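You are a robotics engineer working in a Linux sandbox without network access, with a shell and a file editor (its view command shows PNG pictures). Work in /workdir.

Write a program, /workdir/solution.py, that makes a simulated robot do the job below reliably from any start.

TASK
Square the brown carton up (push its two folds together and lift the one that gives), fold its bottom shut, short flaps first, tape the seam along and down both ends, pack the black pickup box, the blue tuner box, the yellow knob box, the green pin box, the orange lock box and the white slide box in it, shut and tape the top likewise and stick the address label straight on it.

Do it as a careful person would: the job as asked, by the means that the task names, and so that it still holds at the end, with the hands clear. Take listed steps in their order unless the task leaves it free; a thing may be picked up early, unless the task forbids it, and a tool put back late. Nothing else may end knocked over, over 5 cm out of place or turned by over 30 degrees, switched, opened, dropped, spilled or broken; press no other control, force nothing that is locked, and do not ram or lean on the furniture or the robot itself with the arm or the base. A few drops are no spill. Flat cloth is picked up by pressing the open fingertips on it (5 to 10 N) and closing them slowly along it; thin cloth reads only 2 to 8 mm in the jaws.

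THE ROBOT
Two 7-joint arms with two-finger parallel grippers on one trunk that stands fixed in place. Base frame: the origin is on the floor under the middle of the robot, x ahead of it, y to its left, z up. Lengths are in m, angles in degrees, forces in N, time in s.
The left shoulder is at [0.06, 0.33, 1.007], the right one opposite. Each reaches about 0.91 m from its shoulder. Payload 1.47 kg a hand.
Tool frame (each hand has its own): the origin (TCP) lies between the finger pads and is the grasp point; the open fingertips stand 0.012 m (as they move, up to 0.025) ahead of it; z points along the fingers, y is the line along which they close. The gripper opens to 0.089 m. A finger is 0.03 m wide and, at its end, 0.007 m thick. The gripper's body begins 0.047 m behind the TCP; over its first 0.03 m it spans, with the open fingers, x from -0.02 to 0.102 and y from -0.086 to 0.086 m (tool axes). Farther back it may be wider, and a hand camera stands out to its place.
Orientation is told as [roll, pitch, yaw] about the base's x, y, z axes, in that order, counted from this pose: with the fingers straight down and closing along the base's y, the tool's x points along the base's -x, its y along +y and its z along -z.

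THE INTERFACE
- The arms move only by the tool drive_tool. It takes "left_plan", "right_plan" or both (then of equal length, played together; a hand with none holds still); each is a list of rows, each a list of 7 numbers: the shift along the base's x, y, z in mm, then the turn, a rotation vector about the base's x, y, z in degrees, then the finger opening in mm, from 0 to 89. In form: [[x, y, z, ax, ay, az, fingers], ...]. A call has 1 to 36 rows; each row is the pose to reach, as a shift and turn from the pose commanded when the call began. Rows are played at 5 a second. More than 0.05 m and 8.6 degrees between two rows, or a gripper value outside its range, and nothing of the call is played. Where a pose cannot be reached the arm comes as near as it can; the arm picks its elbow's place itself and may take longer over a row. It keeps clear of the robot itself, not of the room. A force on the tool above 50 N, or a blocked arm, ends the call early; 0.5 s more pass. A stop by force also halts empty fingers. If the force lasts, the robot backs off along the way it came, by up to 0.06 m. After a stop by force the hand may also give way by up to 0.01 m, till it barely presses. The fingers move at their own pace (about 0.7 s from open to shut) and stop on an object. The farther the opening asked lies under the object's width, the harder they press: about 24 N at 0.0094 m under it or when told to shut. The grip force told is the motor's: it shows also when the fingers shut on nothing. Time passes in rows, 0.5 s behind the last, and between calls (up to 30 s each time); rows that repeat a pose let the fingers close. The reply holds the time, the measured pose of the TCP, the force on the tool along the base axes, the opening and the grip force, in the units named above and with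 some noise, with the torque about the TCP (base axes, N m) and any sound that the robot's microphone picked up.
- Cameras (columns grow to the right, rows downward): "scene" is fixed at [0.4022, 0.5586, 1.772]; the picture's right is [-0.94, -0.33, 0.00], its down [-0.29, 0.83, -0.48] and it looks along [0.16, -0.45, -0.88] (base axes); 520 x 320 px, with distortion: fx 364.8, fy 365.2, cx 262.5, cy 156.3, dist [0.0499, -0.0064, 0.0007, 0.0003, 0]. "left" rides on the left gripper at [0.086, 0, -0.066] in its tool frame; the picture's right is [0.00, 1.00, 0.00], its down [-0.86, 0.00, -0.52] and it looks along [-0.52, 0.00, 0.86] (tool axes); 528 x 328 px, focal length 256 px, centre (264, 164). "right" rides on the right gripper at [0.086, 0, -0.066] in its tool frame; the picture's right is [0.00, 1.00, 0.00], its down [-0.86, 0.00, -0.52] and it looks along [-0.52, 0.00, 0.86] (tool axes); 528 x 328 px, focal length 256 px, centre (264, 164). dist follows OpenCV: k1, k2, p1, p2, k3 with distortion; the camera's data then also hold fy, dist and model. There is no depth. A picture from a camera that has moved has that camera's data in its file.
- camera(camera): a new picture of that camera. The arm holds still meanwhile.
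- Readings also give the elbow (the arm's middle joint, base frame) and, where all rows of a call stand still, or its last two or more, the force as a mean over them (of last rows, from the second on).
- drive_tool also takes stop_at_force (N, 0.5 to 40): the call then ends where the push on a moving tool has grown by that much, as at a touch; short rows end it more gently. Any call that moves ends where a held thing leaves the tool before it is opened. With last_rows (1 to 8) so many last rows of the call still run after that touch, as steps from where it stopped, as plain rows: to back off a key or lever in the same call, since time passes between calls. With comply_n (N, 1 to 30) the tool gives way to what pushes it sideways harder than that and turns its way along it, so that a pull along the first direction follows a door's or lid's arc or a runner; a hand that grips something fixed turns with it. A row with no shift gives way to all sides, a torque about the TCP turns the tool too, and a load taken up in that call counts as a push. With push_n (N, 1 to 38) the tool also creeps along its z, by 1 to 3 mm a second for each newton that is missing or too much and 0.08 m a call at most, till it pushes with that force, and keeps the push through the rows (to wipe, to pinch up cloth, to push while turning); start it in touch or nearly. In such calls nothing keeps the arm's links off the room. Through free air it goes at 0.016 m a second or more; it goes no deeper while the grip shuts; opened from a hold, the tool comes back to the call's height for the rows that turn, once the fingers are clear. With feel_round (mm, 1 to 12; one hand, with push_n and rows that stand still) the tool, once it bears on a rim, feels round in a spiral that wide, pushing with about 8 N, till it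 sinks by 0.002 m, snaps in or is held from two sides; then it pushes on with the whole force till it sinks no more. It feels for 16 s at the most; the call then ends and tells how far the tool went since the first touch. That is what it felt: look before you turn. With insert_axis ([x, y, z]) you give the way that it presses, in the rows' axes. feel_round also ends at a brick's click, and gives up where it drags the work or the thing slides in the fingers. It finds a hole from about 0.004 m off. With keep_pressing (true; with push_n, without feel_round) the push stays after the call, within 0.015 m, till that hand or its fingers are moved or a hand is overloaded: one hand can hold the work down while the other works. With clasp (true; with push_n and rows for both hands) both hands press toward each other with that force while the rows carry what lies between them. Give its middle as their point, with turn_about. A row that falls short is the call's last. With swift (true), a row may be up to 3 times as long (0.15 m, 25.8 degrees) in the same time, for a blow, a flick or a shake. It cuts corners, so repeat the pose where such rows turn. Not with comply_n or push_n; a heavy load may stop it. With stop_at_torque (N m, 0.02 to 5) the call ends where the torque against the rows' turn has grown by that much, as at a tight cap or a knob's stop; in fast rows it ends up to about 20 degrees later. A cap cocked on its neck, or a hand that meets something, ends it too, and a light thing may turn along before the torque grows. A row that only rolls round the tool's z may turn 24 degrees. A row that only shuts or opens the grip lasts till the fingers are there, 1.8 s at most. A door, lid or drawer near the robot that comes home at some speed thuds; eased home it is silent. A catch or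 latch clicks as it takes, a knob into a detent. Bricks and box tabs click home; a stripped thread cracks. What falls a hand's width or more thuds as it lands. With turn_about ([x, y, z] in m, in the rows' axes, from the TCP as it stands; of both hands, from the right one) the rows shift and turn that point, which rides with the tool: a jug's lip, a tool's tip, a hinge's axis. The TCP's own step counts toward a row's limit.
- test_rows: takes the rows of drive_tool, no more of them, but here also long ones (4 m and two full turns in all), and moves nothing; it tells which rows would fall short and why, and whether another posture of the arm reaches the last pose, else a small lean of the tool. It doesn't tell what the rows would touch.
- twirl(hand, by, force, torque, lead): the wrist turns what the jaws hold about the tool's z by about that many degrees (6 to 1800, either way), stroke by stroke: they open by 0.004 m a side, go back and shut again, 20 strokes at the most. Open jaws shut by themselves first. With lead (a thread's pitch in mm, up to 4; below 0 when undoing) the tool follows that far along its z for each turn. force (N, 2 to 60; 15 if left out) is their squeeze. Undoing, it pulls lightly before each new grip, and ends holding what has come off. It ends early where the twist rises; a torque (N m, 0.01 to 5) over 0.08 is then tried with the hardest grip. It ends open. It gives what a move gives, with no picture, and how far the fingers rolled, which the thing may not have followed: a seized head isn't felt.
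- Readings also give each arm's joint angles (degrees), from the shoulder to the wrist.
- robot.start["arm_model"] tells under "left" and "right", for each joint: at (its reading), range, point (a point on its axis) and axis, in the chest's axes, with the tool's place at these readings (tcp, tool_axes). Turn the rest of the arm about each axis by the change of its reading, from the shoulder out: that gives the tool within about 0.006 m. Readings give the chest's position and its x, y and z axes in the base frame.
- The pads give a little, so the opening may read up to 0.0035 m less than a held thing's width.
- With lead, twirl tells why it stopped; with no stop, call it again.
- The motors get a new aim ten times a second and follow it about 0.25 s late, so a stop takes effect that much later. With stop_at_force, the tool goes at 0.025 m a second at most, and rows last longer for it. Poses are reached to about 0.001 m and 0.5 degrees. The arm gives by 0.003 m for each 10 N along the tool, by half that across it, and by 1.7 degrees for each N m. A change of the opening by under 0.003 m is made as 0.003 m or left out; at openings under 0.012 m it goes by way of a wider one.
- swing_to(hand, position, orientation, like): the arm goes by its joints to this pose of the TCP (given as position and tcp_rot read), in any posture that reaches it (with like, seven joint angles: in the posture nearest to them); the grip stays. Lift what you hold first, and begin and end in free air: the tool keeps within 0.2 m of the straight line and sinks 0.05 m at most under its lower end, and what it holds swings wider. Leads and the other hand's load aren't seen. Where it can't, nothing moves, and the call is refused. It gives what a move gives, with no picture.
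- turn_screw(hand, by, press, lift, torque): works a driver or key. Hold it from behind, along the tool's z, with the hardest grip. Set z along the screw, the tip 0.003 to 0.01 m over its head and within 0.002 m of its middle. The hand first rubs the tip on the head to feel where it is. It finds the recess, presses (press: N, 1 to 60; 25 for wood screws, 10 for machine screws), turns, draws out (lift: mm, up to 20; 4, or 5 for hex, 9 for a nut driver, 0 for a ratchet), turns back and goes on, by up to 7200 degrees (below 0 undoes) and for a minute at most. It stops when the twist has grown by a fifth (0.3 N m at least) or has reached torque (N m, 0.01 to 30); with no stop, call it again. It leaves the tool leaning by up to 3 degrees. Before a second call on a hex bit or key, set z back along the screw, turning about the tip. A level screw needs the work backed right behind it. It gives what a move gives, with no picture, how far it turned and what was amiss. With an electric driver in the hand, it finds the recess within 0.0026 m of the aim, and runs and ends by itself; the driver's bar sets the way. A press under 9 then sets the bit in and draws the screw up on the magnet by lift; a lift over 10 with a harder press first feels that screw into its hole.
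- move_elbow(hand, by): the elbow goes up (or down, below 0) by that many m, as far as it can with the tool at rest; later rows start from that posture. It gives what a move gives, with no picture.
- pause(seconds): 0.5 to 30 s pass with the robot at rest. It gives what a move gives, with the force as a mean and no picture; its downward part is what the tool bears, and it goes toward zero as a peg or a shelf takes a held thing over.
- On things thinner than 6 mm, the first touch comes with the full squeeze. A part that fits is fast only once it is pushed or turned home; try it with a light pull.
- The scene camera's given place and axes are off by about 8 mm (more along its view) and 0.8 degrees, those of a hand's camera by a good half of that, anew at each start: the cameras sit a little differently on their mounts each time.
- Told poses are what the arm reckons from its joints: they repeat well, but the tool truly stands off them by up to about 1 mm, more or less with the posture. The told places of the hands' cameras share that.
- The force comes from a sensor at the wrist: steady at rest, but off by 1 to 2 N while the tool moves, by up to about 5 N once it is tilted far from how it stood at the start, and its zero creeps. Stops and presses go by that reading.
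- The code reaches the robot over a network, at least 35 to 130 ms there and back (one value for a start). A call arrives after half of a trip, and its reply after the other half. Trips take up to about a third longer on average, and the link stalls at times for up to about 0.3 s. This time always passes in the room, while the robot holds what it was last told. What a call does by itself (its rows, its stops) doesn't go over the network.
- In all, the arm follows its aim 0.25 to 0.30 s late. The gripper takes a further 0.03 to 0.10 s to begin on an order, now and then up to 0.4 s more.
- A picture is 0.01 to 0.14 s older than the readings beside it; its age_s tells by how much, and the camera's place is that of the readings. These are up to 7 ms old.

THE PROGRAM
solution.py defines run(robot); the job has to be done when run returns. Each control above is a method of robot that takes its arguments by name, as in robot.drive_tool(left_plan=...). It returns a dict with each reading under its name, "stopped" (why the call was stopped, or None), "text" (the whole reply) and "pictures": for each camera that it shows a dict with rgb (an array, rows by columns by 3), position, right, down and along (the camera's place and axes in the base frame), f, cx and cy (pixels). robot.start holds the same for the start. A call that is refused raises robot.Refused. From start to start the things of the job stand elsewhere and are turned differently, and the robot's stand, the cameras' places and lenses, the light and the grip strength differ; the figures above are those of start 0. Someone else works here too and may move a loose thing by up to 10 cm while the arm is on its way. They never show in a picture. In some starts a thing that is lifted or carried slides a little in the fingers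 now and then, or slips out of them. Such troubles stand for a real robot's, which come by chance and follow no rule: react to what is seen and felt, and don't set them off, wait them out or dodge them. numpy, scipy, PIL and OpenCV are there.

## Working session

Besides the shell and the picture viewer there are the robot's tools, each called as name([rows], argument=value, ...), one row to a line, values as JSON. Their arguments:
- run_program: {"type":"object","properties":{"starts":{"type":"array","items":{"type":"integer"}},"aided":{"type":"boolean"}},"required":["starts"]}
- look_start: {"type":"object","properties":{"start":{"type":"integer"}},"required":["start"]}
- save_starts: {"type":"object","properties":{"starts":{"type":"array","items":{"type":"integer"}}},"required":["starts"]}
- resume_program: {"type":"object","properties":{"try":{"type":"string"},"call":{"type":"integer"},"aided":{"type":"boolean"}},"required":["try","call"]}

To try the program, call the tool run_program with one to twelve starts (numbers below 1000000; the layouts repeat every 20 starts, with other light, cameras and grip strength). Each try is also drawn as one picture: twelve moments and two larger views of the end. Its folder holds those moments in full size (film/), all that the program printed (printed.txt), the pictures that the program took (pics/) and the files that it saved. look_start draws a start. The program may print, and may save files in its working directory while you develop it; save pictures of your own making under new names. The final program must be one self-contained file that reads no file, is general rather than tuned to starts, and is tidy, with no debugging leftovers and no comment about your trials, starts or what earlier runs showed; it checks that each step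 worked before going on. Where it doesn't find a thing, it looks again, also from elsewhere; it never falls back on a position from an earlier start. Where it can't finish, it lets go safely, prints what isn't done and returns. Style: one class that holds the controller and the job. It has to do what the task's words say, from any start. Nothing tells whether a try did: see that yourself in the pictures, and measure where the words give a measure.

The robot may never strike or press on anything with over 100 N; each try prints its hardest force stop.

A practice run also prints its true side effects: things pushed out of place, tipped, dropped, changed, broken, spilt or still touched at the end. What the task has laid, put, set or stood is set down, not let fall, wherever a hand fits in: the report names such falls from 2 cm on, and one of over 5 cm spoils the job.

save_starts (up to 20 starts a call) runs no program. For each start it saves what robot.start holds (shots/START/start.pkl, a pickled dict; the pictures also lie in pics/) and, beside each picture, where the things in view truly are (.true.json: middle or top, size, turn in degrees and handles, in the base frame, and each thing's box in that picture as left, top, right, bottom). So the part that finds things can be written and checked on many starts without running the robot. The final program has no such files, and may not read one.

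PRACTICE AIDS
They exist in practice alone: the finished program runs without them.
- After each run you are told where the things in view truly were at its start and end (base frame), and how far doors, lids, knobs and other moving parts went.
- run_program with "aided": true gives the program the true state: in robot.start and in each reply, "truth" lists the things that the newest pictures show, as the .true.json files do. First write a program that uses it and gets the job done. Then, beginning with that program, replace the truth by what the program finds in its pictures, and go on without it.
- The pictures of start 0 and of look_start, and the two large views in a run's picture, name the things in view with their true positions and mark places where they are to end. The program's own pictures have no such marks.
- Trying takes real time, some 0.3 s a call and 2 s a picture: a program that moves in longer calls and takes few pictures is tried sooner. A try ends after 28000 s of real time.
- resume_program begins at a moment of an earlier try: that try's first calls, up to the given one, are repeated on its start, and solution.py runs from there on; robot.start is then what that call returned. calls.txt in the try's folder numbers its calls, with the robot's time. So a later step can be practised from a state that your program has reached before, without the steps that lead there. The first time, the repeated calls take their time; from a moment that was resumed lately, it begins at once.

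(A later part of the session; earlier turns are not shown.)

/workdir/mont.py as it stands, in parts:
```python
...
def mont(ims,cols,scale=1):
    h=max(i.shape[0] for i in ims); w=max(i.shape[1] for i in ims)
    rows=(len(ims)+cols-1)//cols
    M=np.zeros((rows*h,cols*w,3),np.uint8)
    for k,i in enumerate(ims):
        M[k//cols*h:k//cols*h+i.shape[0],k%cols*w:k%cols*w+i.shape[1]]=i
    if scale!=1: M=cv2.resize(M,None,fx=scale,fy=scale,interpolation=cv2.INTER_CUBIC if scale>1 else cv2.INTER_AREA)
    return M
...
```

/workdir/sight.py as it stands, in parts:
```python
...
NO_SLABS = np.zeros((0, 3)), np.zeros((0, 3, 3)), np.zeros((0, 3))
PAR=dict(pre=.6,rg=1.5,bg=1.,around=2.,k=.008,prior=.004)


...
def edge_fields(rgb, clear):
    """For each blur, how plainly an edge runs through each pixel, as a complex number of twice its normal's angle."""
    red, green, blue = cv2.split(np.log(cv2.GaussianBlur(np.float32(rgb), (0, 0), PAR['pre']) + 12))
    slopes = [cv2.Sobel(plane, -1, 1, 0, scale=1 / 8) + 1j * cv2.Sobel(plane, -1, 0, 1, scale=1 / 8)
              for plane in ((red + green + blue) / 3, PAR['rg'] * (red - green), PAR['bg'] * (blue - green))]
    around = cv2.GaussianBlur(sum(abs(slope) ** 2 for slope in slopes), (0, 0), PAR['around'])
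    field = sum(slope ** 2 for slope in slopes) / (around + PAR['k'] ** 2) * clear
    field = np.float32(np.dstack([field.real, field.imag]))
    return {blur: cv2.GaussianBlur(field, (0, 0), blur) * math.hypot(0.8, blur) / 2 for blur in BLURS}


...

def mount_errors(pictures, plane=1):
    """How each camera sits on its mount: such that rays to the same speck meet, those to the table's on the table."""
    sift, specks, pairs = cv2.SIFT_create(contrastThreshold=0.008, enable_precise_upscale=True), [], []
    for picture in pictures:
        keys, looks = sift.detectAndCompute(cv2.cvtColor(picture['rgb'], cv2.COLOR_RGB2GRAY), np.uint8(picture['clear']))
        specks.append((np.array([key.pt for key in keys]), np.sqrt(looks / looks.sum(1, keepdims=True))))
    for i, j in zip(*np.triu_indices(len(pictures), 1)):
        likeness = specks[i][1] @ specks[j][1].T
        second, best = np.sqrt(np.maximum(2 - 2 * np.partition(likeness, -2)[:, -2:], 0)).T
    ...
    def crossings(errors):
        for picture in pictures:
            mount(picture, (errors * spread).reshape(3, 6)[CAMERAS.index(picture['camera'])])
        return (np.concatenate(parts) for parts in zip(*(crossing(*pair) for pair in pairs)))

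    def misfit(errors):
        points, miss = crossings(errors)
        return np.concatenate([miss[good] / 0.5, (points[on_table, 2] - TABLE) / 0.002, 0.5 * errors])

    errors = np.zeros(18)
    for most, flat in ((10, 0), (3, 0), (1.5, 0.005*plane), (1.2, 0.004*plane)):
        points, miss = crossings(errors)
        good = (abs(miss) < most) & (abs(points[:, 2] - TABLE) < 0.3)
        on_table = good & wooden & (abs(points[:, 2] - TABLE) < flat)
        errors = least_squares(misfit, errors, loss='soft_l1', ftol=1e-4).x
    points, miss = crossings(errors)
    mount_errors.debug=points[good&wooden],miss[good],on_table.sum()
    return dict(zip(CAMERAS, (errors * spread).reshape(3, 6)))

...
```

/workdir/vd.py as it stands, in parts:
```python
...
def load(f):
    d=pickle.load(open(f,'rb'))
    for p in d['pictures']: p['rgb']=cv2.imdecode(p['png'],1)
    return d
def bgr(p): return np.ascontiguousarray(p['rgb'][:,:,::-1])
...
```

```bash
cd /workdir; cat eyes.py dev.py fake.py dry.py vd.py t_box.py t_gun.py t_flat.py full_aided.py
```

```text
from core import *

# The carton: half sizes between the middles of its walls and outside, and heights from the middle of its walls.
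HALF_LENGTH, HALF_WIDTH, CARD = 0.1072, 0.0717, 0.0035
OUTER = vec(0.109, 0.0735)
SHORT_HINGE, LONG_HINGE, FLAP, SHUT = 0.042, 0.046, 0.070, 0.0475
OPEN = LONG_HINGE + FLAP


def carton_panels(lying, taped, state):
    """The carton as slabs (centre, axes, half sizes): four walls, four loose flaps and the four at its other end.

    state holds x, y, heading, the angle between its walls and the loose flaps' angles: left, right, front, back.
    The loose flaps are on top or, if it lies, toward the robot."""
    x, y, heading, shear, *flaps = state
    along, across = level(heading), level(heading + 90)
    back, out = (Z, -across) if lying else (across, Z)
    side = cosd(shear) * along + sind(shear) * back
    middle = vec(x, y, TABLE + (CARD + (HALF_WIDTH - CARD / 2) * sind(shear) if lying else SHUT if taped else OPEN))
    walls, loose, others = [], [], []
    for k, angle in enumerate(flaps):
        sign, short = k % 2 * 2 - 1, k < 2
        length, toward = (side, along) if short else (along, side)
        normal = sign * np.cross(length, out) * (1 if short else -1)
        reach, half = (HALF_LENGTH, HALF_WIDTH) if short else (HALF_WIDTH, HALF_LENGTH)
        centre, hinge = middle + sign * (reach - CARD / 2) * toward + CARD / 2 * normal, SHORT_HINGE if short else LONG_HINGE
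        walls.append((centre, np.column_stack([length, out, normal]), (half - CARD / 2, hinge, CARD / 2)))
        for slabs, end, fold in ((loose, out, angle), (others, -out, 90 * taped)):
            flap = cosd(fold) * end - sind(fold) * normal
            slabs.append((centre + hinge * end + FLAP / 2 * flap, np.column_stack([length, flap, np.cross(length, flap)]),
                          (half - CARD, FLAP / 2, CARD / 2)))
    return [np.array(part) for part in zip(*walls, *loose, *others)]


CORNERS = np.array([(x, y, z) for x in (-1, 1) for y in (-1, 1) for z in (-1, 1)])


def corners(centres, axes, halves):
    return centres[:, None] + (CORNERS * halves[:, None]) @ axes.transpose(0, 2, 1)


def bounding_block(points, heading):
    local = points.reshape(-1, 3) @ turn(Z, heading)
    return turn(Z, heading) @ (local.max(0) + local.min(0)) / 2, heading, np.ptp(local, axis=0) / 2


class Eyes(Core):

    def pictures(self, *cameras):
        arms = np.vstack([self.body(hand)[0] for hand in HANDS])
        return [dict(self.robot.camera(camera=camera)['pictures'][camera], camera=camera, arms=arms) for camera in cameras]

    def look(self, target, distance=0.36, hands=HANDS, other_way=0):
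        """Pictures of the target from the hands' cameras and the scene's."""
        def path(hand, option):
            swing, elevation, roll = option
            return [view_pose(target, distance, heading_of(target - SHOULDER[hand]) + SIDE[hand] * swing, elevation, roll)]

        ways = [(25, 50), (0, 50), (25, 65), (-20, 55), (0, 65), (0, 80)]
        ways = ways[3 * other_way % 6:] + ways[:3 * other_way % 6]
        self.enter(path, {hand: [(*way, roll) for way in ways for roll in (0, 90, -90, 180)] for hand in hands})
        return self.pictures(*hands, 'scene')

    def survey_pictures(self):
        """Pictures of the whole bench from five sides with each hand, which also show how the cameras sit."""
        pictures = []
        for azimuth, elevation, roll in ((0, 80, -60), (35, 62, 60), (0, 60, 0), (-60, 65, 0), (-35, 60, 100)):
            def path(hand, _):
                target = vec(0.56, 0.08 if hand == 'left' else -0.33, TABLE)
                return [view_pose(target, 0.48, -SIDE[hand] * azimuth, elevation, -SIDE[hand] * roll)]

            self.enter(path, {hand: [0] for hand in HANDS})
            pictures += self.pictures(*HANDS)
        return pictures + self.pictures('scene')
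from core import *
class Dev:
    def shot(s,*cams):
        T={}
        for c in cams or ('scene',):
            r=s.robot.camera(camera=c); T.update({t['name']:t for t in r.get('truth',[])})
        s.truth=T; return T
    def tell(s,tag='',*cams):
        T=s.shot(*cams); c=T.get('brown carton',{}); short=lambda n:''.join(w[0] for w in n.split()[2:])
        print(f"<{tag}> carton {c.get('centre')} yaw {c.get('yaw')} tilt {c.get('tilt')} |",' '.join(f"{short(n)}={t['now']:.0f}" for n,t in T.items() if 'now' in t)); return T
    def brief(s,tag='',hands=HANDS):
        r=s.reply
        print(f"[{tag}] t={r['clock']}",*[f"{h[0]}: p={r[h+'_position']} F={r[h+'_ft_force']} w={r[h+'_grip_width']}" for h in hands],*[l for l in r['text'].split('\n') if not l.startswith(('left_','right_','chest','clock')) and 'allow a turn' not in l])
    def explain(s,paths,start,touched=()):
        out=[]
        for h,p in paths.items():
            poses=[p[0]]+[between(a,b,k) for a,b in zip(p,p[1:]) for k in (.5,1)]
            run,short=follow(h,start[h][None],poses); run=run[:,0]
            shapes=np.array([s.body(h,r[None],p[2])[0] for r,p in zip(run,poses)])
            gaps={n:block_gap(shapes[:2*touched.get(n,99),4:],b) for n,b in s.blocks.items() if touched.get(n,99)}; gaps['table']=(shapes[:,8:-2,2]-shapes[:,8:-2,3]).min(-1)-TABLE
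            column=np.array([(*(SHOULDER[o]-Z*d),0.055) for o in HANDS for d in (0,.1,.2)]); gaps['column']=ball_gap(shapes[:,10:],column)-0.02
            n=min(gaps,key=lambda n:gaps[n].min()); st=strain(h,run); k=st.argmax()
            out.append(f"{h[0]}: strain {st[k]:.1f}@{k/2}/{len(p)} q={run[k].round().astype(int).tolist()} short {1000*short[0]:.0f} {n} {1000*gaps[n].min():.0f}@{gaps[n].argmin()/2}")
        return ' | '.join(out)
    def gap(s):
        a,b=s.body('left')[0],s.body('right')[0]; d=np.linalg.norm(a[:,None,:3]-b[None,:,:3],axis=-1)-a[:,None,3]-b[None,:,3]
        i,j=np.unravel_index(d.argmin(),d.shape); return f"q {s.joints('left').round().tolist()} {s.joints('right').round().tolist()} gap {1000*d.min():.0f} balls {i},{j}"
    def play(s,*a,**k):
        try: return Core.play(s,*a,**k)
        except RuntimeError as e: print('   !!',e,s.gap()); raise
        finally:
            odd=[l for l in s.reply['text'].split('\n') if l and not l.startswith(('left_','right_','chest','clock','heard: rip')) and 'allow a turn' not in l and 'as much as was asked' not in l]
            if odd: print('   text:',odd)
    loud=7; quiet=False
    def choose(s,path,options,**touched):
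        import inspect
        r=Core.choose(s,path,options,**touched)
        who=[f.function for f in inspect.stack(0)[1:7] if f.function not in('enter','choose')][0]
        if inspect.stack(0)[1].function!='enter' and inspect.stack(0)[2].function!='enter': return r
        if not s.quiet or r[0]>s.loud: print(f"   {who}: {r[1] and [tuple(np.round(v,3).tolist()) if np.ndim(v) else v for v in r[1].values()]} cost {r[0]:.1f} {getattr(s,'note','')}")
        if r[0]>s.loud and r[2]: print('      ',s.explain({h:path(h,o) for h,o in r[1].items()},r[2],touched))
        return r
import json,glob
def layout(n):
    T={}
    for f in sorted(glob.glob(f'/workdir/shots/{n}/**/*.true.json',recursive=True)):
        d=json.load(open(f)); d=d if isinstance(d,list) else d.get('things',d)
        T.update({t['name']:t for t in d})
    return T

import pickle
from scipy.optimize import least_squares
from eyes import *
BOXNAMES={'black':'black pickup box','blue':'blue tuner box','yellow':'yellow knob box','green':'green pin box','orange':'orange lock box','white':'white slide box'}
class Aided:
    """Truth in place of vision; dumps pictures with truth."""
    dump=0; known={}
    def pictures(s,*cams):
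        arms=np.vstack([s.body(h)[0] for h in HANDS]); out=[]
        for c in cams:
            r=s.robot.camera(camera=c); out.append(dict(r['pictures'][c],camera=c,arms=arms,truth={t['name']:t for t in r.get('truth',[])}))
        return out
    def truth_of(s,P):
        T={}
        for p in P: T.update(p['truth'])
        s.known={**s.known,**T}; return T
    def keep(s,kind,P,**info):
        if getattr(s,'lastP',None) is not P:
            s.dump+=1; s.lastP=P; s.infos=[]
        s.infos.append(dict(kind=kind,**info))
        pickle.dump(dict(clock=s.reply['clock'],infos=s.infos,pictures=[{**{k:v for k,v in p.items() if k!='rgb'},'png':cv2.imencode('.png',p['rgb'])[1]} for p in P]),open(f'look{s.dump:03}.pkl','wb'))
    def find_label(s,P):
        s.truth_of(P); s.L=vec(*s.known['address label']['centre']); s.keep('label',P,true=s.L); return s.L
    def find_gun(s,P):
        s.truth_of(P); t=s.known['red tape gun']; b=vec(*t['centre']),t['yaw']
        s.moved('gun',b); s.keep('gun',P,true=b,guess=getattr(s,'gun',None)); return b
    def moved(s,n,b):
        o=getattr(s,'gun',None) if n=='gun' else s.blocks.get(n)
        if o is not None and (np.linalg.norm(o[0]-b[0])>.004 or abs(wrap(o[1]-b[1],180))>4): print(f"   {n} is off by {(1000*(b[0]-o[0])).round()} mm, {wrap(b[1]-o[1],180):.0f} deg at t={s.reply['clock']}")
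    def find_box(s,n,P):
        s.truth_of(P); t=s.known[BOXNAMES[n]]; b=vec(*t['centre']),t['yaw'],vec(*t['size'])/2
        if t['tilt']>3: print('   tilted',n,t['tilt'])
        s.moved(n,b); s.keep('box',P,name=n,true=b,guess=s.blocks.get(n)); return b
    def check_gun(s):
        P=s.pictures('right'); t=s.truth_of(P).get('red tape gun'); p,R,_=s.measured('right')
        print('   gun in hand: width',s.width('right'),t and (1000*R.T@(vec(*t['centre'])-p)).round()); s.keep('held gun',P,true=t,pose=s.measured('right'))
    def find_flat_carton(s,P):
        t=s.truth_of(P)['brown carton']; s.state=vec(*(vec(*t['centre'])+.07*level(t['yaw']))[:2],t['yaw'],2,0,0,0,0); return s.find_carton(P,'flat carton')
    def find_carton(s,P,kind='carton'):
        T=s.truth_of(P); swap=s.taped; end='top' if s.taped else 'bottom'; other='bottom' if s.taped else 'top'
        W=['left','right','back','front'] if swap else ['left','right','front','back']
        names=[f'brown carton {w} wall'.replace(' front wall','') for w in W]+[f'brown carton {w} {e} flap' for e in (end,other) for w in W]
        seen=[k for k,n in enumerate(names) if n in T]; st=s.state.copy()
        for k in range(4):
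            if names[4+k] in T: st[4+k]=T[names[4+k]]['now']
        for w,f in (('left',1),('right',1),('back',-1)):
            if f'brown carton {w} wall' in T:
                a=T[f'brown carton {w} wall']['now']; a=a if f>0 else 180-a; st[3]=180-a if swap else a
        def res(v): return (carton_panels(s.lying,s.taped,[*v,*st[3:]])[0][seen]-[T[names[k]]['centre'] for k in seen]).ravel()
        r=least_squares(res,st[:3],x_scale=[.01,.01,1]); st[:3]=r.x
        print(f"  carton t={s.reply['clock']:.0f} {st[:2].round(3)} {st[2:].round(1)} off {(1000*(st-s.state)[:2]).round()} {(st-s.state)[2]:.1f} resid {1000*abs(r.fun).max():.1f}")
        s.keep(kind,P,true=st,guess=s.state.copy(),lying=s.lying,taped=s.taped); return st
"""Kinematic stand-in for the robot (offline dry runs)."""
from core import *
class Refused(Exception): pass
class Fake:
    Refused=Refused
    def __init__(s,q=None):
        s.q={'left':vec(50.6,-26.7,-15.4,104.8,-7,101,-144.7),'right':vec(49.6,-17.3,-11.8,113.2,-3.5,83.7,-141.2)}
        if q: s.q={h:vec(*q[h]) for h in q}
        s.g={h:88.7 for h in HANDS}; s.calls=0; s.start=s.out(); s.log=[]
    def out(s):
        r={'stopped':None,'text':'','clock':0}; s.calls+=1
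        for h in HANDS:
            _,_,p,R=chain(h,s.q[h][None])
            r.update({h+'_position':p[0].tolist(),h+'_tcp_rot':Rotation.from_matrix(R[0]@DOWN).as_euler('xyz',degrees=True).tolist(),h+'_grip_width':s.g[h]/1000,h+'_ft_force':[0,0,0],h+'_torque':[0,0,0],h+'_grip_force':0,h+'_joint angles':s.q[h].tolist()})
        return r
    def pause(s,seconds): return s.out()
    def swing_to(s,hand,position,orientation,like): s.q[hand]=vec(*like); return s.out()
    def drive_tool(s,**k):
        for h in HANDS:
            if h+'_plan' not in k: continue
            _,_,p,R=chain(h,s.q[h][None]); rows=np.array(k[h+'_plan'])
            run,short=follow(h,s.q[h][None],[(p[0],R[0],0)]+[(p[0]+r[:3]/1000,Rotation.from_rotvec(np.radians(r[3:6])).as_matrix()@R[0],r[6]) for r in rows])
            if short[0]>0.002 or joint_room(run[:,0]).min()<2: print(f'   !! {h} short {1000*short[0]:.0f} mm, joint room {joint_room(run[:,0]).min():.0f}')
            s.q[h]=run[-1,0]; s.g[h]=rows[-1,6]
        return s.out()
"""Offline dry run of the whole job on all layouts: python dry.py [verbose layouts]"""
import sys,time,io,contextlib,inspect,traceback; sys.path.insert(0,'/workdir')
from job import *
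from dev import Dev,layout,BOXNAMES
from fake import Fake
from multiprocessing import Pool
class D(Dev,Job):
    quiet=True; loud=6; fast=True
    def travel(s,goals):
        if not s.fast: return Job.travel(s,goals)
        for h,q in goals.items(): s.swing(h,q)
    def pinch(s,h): s.grip(h,0); s.busy.add(h)
    def press(s,*a): return 0
    def prise(s,move): move([(2,0)]); return .001
    def pictures(s,*c): return []
    def survey_pictures(s): return []
    def look(s,*a,**k): s.travel({h:s.home(h) for h in HANDS}); return []
    def find_label(s,P): return vec(*s.T['address label']['centre'])
    def find_gun(s,P):
        t=s.T.get('red tape gun') or dict(centre=s.find_label(0)+[-.12,-.46,-.053],yaw=3); return vec(*t['centre']),t['yaw']
    def find_box(s,n,P):
        t=s.T[BOXNAMES[n]]; return s.blocks.get(n) or (vec(*t['centre']),t['yaw'],vec(*t['size'])/2)
    def check_gun(s): pass
    def take_label(s,h,p): s.go(h,p); return 0
    def find_flat_carton(s,P):
        t=s.T['brown carton']; return vec(*(vec(*t['centre'])+.07*level(t['yaw']))[:2],t['yaw'],2,0,0,0,0)
    def find_carton(s,P): return s.state
    def choose(s,*a,**k):
        r=Dev.choose(s,*a,**k); s.last=r[0]; return r
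    def enter(s,*a,**k):
        try: return Job.enter(s,*a,**k)
        finally: s.costs.append((inspect.stack(0)[1].function,s.last))
def one(n):
    out=io.StringIO()
    with contextlib.redirect_stdout(out):
        s=D(Fake()); s.costs=[]; s.T=layout(n)
        try: s.run()
        except RuntimeError as e: print('   FAIL',e)
    return n,s.costs,'\n'.join(l for l in out.getvalue().split('\n') if ' roll ' not in l[:12])
if __name__=='__main__':
    verbose=[int(v) for v in sys.argv[1:]]
    with Pool() as p: R=p.map(one,verbose or range(20),1)
    for n,c,o in R: print(f'{n:2}',' '.join(f"{k.replace('fold_','').replace('bend_','')[:3]}{i}={v:.0f}" for i,(k,v) in enumerate(c) if v>4.5),*[w for w in ('lacks','!!','FAIL') if w in o])
    for n,c,o in R*bool(verbose): print(n,o)
import pickle,glob,cv2,numpy as np
from mont import mont
def load(f):
    d=pickle.load(open(f,'rb'))
    for p in d['pictures']: p['rgb']=cv2.imdecode(p['png'],1)
    return d
def bgr(p): return np.ascontiguousarray(p['rgb'][:,:,::-1])
import os,sight
from sight import *
def cal(run):
    f=f'{run}/cal.pkl'
    if not os.path.exists(f): 
        P=[develop(p,p['camera'],p['arms']) for p in load(f'{run}/look001.pkl')['pictures']]
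        for p in P: p['wood']=wood_colour([q for q in P if q['camera']==p['camera']])
        E=mount_errors(P)
        pickle.dump({c:(E[c],wood_colour([p for p in P if p['camera']==c])) for c in E},open(f,'wb'))
    return pickle.load(open(f,'rb'))
def look(f):
    d=load(f); E=cal(os.path.dirname(f)); P=[develop(p,p['camera'],p['arms']) for p in d['pictures']]
    for p,q in zip(P,d['pictures']): mount(p,E[p['camera']][0]); p['wood']=E[p['camera']][1]; p['truth']=q.get('truth')
    return P,d['infos']
def overlay(p,slabs,scale=2,crop=True,edges=None,im=None):
    c,a,h=slabs; c,a=c[0],a[0]; k,pl,pc=edges or slab_edges(h,.004); pts=c[k]+np.einsum('mij,mj->mi',a[k],pl); seen=in_view(p,pts[None],(c,a,h))[0]
    im=cv2.resize(np.uint8(255*(bgr(p)/255)**.7) if im is None else im,None,fx=scale,fy=scale,interpolation=cv2.INTER_CUBIC); u=(project(p,pts)+.5)*scale-.5
    for x,y in u[seen].round().astype(int): im[y,x]=(255,255,0)
    if crop:
        x0,y0=np.clip(u.min(0)-20,0,None).astype(int); x1,y1=np.clip(u.max(0)+20,30,None).astype(int); im=im[y0:y1,x0:x1]
    return im if im.size else np.zeros((8,8,3),np.uint8)
from vd import *; import functools,time
from job import BOXES
np.set_printoptions(linewidth=200,suppress=True)
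for r in ('068_start0','065_start3','068_start11'):
    P,I=look(f'runs/{r}/look001.pkl')
    for i in I:
        if i['kind']=='box': name,half,true=i['name'],vec(*BOXES[i['name']][0])/2,i['true']; z=TABLE+half[2]
        elif i['kind']=='label': name,half,true='white',vec(.03,.038,.0002),(i['true'],0); z=.9312
        else: continue
        t=time.time(); out=[]
        for sc,s in colour_spots(P,name,'black' if i['kind']=='label' else 'wood',lambda p:outside_rectangle(p,half),vec(.6,0,z+half[2]),(.35,.6),count=2):
            m,s=fit(functools.partial(rigid_slabs,[0*Z],[half]),P,np.r_[s,z],vec(.012,.012,20,.004),leads=2,spacing=.006)
            out.append(f"{sc:.2f} {m:.2f} {(1000*(s[[0,1,3]]-np.r_[true[0][:2],z])).round(1)} {wrap(s[2]-true[1],180):.1f}")
        print(r,i['kind'],name,f'{time.time()-t:.1f}s',' | '.join(out))
from vd import *; import functools
np.set_printoptions(linewidth=200,suppress=True)
from scipy.optimize import minimize
def ring(c,r,n):
    a=np.arange(n)*360/n; return np.zeros(n,int),vec(*c)+r*level(a),2*np.pi*r/n*level(a+90)
data=[]
for f in ('068_start0/look007','068_start0/look008','068_start0/look040','068_start0/look041','065_start3/look007','065_start3/look008','068_start0/look001','065_start3/look001','068_start11/look001'):
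    P,I=look(f'runs/{f}.pkl'); i=[i for i in I if i['kind']=='gun'][0]; data.append(([p for p in P if p['camera']!='scene'],np.r_[i['true'][0][:2],i['true'][1],i['true'][0][2]]))
tiny=functools.partial(rigid_slabs,[0*Z],[vec(1e-4,1e-4,1e-4)])
def sc(model,edges,blur): return np.mean([edge_match(model,edges,P,s[None],blur)[0] for P,s in data])
for name,v in (('hub',(38,7,27,36)),('roll',(38,7,27,52)),('knob',(38,7,31,14)),('roller',(140,-49,27,12))):
    v=vec(*v)
    for blur in (2.5,1.2,.5): r=minimize(lambda v:-sc(tiny,ring(v[:3]/1000,v[3]/1000,40),blur),v,method='Nelder-Mead',options=dict(initial_simplex=np.vstack([v,v+np.eye(4)*blur]),xatol=.1,fatol=1e-3)); v=r.x
    print(name,v.round(1),round(r.fun,2))
v=vec(-82,-19,0,64,10,16)
def f(v,blur): return -sc(functools.partial(rigid_slabs,[v[:3]/1000],[v[3:]/1000]),slab_edges([v[3:]/1000],.008),blur)
for blur in (2.5,1.2,.5): r=minimize(f,v,(blur,),method='Nelder-Mead',options=dict(initial_simplex=np.vstack([v,v+np.eye(6)*blur]),xatol=.1,fatol=1e-3)); v=r.x
print('handle',v.round(1),round(r.fun,2))
from job import BOXES
for k in range(15,38):
    P,I=look(f'runs/068_start0/look{k:03}.pkl'); i=I[0]; t=i['true']
    if t[0][1]<-.05 and t[0][0]<.6 and len(P)==1 and 0: continue
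    m,s=fit(functools.partial(rigid_slabs,[0*Z],[t[2]]),P,np.r_[t[0][:2]+.004,t[1]+5,t[0][2]],vec(.012,.012,20,0),leads=2,spacing=.006)
    print(k,i['name'],len(P),f"{m:.2f}",(1000*(s[:2]-t[0][:2])).round(1),round(s[2]-t[1],1),end='; ')
from vd import *; import functools,time,json
from dev import layout,BOXNAMES
from multiprocessing import Pool
np.set_printoptions(linewidth=200,suppress=True)
def ring(c,r,n):
    a=np.arange(n)*360/n; return np.zeros(n,int),vec(*c)+r*level(a),2*np.pi*r/n*level(a+90)
H=vec(.0647,.0103,.0135); gun=functools.partial(rigid_slabs,[vec(-.0875,-.018,.002)],[H])
k,pl,pc=[np.concatenate(x) for x in zip(ring((.0363,.0087,.026),.037,30),ring((.0363,.0087,.0255),.0538,40),ring((.1407,-.051,.027),.0115,10))]
E=[np.concatenate(x) for x in zip(slab_edges([H],.008),(k,pl-vec(-.0875,-.018,.002),pc))]
def outline(p): return np.minimum(np.linalg.norm(p[...,:2]-[.0363,.0087],axis=-1)-.037,outside_rectangle(p,H,vec(-.0875,-.018)))
def one(n):
    st=pickle.load(open(f'shots/{n}/start.pkl','rb')); T=layout(n); L=vec(*T['address label']['centre'])
    p=develop(st['pictures']['scene'],'scene',[]); p['wood']=wood_colour([p]); P=[p]
    R=[(sc,*fit(gun,P,np.r_[s,.879],vec(.015,.015,12,0),edges=E,leads=2)) for sc,s in colour_spots(P,'red','wood',outline,vec(.6,-.4,.902),(.3,.4),NO_SLABS,3)]
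    sc,m,g=max(R,key=lambda r:r[0]*r[1])
    t=T['brown carton']; true=vec(*(vec(*t['centre'])+.07*level(t['yaw']))[:2],t['yaw'],2,0,0,0,0); t0=time.time()
    m2,s=fit(functools.partial(carton_slabs,True,False),P,vec(L[0]-.17,L[1]-.19,-72,2,0,0,0,0),vec(.1,.1,30,0,0,0,0,0),draws=12,leads=6)
    e=(s-true); 
    # carry the scene camera's error at the carton over to the gun
    g[:2]-=e[:2]*(abs(e[:2]).max()<.03)
    return n,g,f"{n} gun {sc:.2f} {m:.2f} {(1000*(g[:2]-L[:2])).round()} {wrap(g[2]):.0f} | carton {m2:.2f} rel {(1000*(true[:2]-L[:2])).round()} {true[2]} err {(1000*e[:2]).round()} {e[2]:.1f} {time.time()-t0:.0f}s"
if __name__=='__main__':
    with Pool(2) as p: R=p.map(one,range(20))
    for r in R: print(r[2])
    pickle.dump({n:g for n,g,_ in R},open('guns.pkl','wb'))
    for k in (1,2,3,4,5,6,7):
        d=load(f'runs/068_start0/look{k:03}.pkl'); print(k,[p['truth']['red tape gun']['centre'] for p in d['pictures'] if 'red tape gun' in p['truth']][:1],end=' ')
import sys; sys.path.insert(0,'/workdir')
from job import *
from dev import Dev,Aided
class J(Aided,Dev,Job): quiet=True
def run(robot): J(robot).run()
```

```bash
cd /workdir; cat mont.py; ls runs/068_start0 | head -70 | tr '\n' ' '
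```

```text
import sys,cv2,numpy as np,pickle
def mont(ims,cols,scale=1):
    h=max(i.shape[0] for i in ims); w=max(i.shape[1] for i in ims)
    rows=(len(ims)+cols-1)//cols
    M=np.zeros((rows*h,cols*w,3),np.uint8)
    for k,i in enumerate(ims):
        M[k//cols*h:k//cols*h+i.shape[0],k%cols*w:k%cols*w+i.shape[1]]=i
    if scale!=1: M=cv2.resize(M,None,fx=scale,fy=scale,interpolation=cv2.INTER_CUBIC if scale>1 else cv2.INTER_AREA)
    return M
if __name__=='__main__':
    out,cols,scale=sys.argv[1],int(sys.argv[2]),float(sys.argv[3])
    ims=[]
    for f in sys.argv[4:]:
        i=cv2.imread(f); cv2.putText(i,'/'.join(f.split('/')[-3:]).replace('pics/',''),(4,14),0,0.45,(0,255,255),1); ims.append(i)
    cv2.imwrite(out,mont(ims,cols,scale))
cal.pkl calls.txt film film.png look001.pkl look002.pkl look003.pkl look004.pkl look005.pkl look006.pkl look007.pkl look008.pkl look009.pkl look010.pkl look011.pkl look012.pkl look013.pkl look014.pkl look015.pkl look016.pkl look017.pkl look018.pkl look019.pkl look020.pkl look021.pkl look022.pkl look023.pkl look024.pkl look025.pkl look026.pkl look027.pkl look028.pkl look029.pkl look030.pkl look031.pkl look032.pkl look033.pkl look034.pkl look035.pkl look036.pkl look037.pkl look038.pkl look039.pkl look040.pkl look041.pkl look042.pkl look043.pkl pics printed.txt solution.py 
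```

View /workdir/start0/pics/000_scene.png

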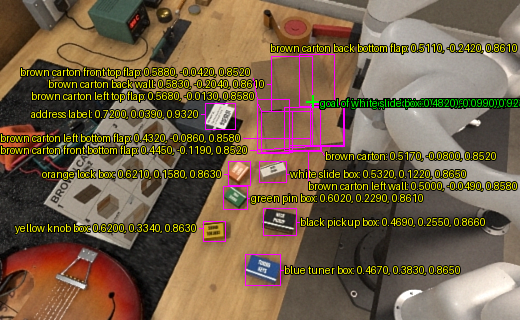

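```bash
cd /workdir; df -h . | tail -1; du -sh runs; mkdir -p old; cp core.py sight.py eyes.py job.py dev.py old/
python - <<'E'
import re
s=open('sight.py').read()
s=s.replace("PAR=dict(pre=.6,rg=1.5,bg=1.,around=2.,k=.008,prior=.004)\n","")
for k,v in dict(pre='0.7',rg='1.5',around='2',k='0.008',prior='0.004').items(): s=s.replace(f"PAR['{k}']",v)
s=s.replace("PAR['bg'] * (blue - green)","blue - green")
s=s.replace("def mount_errors(pictures, plane=1):","def mount_errors(pictures):").replace("0.005*plane","0.005").replace("0.004*plane","0.004")
s=s.replace("""    points, miss = crossings(errors)
    mount_errors.debug=points[good&wooden],miss[good],on_table.sum()
""","")
open('sight.py','w').write(s)
E
cat > t_held.py <<'E'
from vd import *
ims=[]
for f in sorted(glob.glob('runs/068_start0/look*.pkl')+glob.glob('runs/065_start3/look*.pkl')):
    d=pickle.load(open(f,'rb'))
    if d['infos'][0]['kind'] in('held gun',) or (d['infos'][0]['kind']=='gun' and len(ims)<2):
        d=load(f); ims.append(bgr(d['pictures'][0])); print(f,d['infos'][0]['kind'])
cv2.imwrite('v/a.png',mont(ims[:6],3,.7))
E
python t_held.py
```

```text
/dev/vda        252G  2.3G   79G   3% /
832M	runs
runs/065_start3/look007.pkl gun
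runs/065_start3/look008.pkl gun
runs/065_start3/look009.pkl held gun
runs/065_start3/look010.pkl held gun
runs/068_start0/look009.pkl held gun
runs/068_start0/look010.pkl held gun
runs/068_start0/look042.pkl held gun
runs/068_start0/look043.pkl held gun
```

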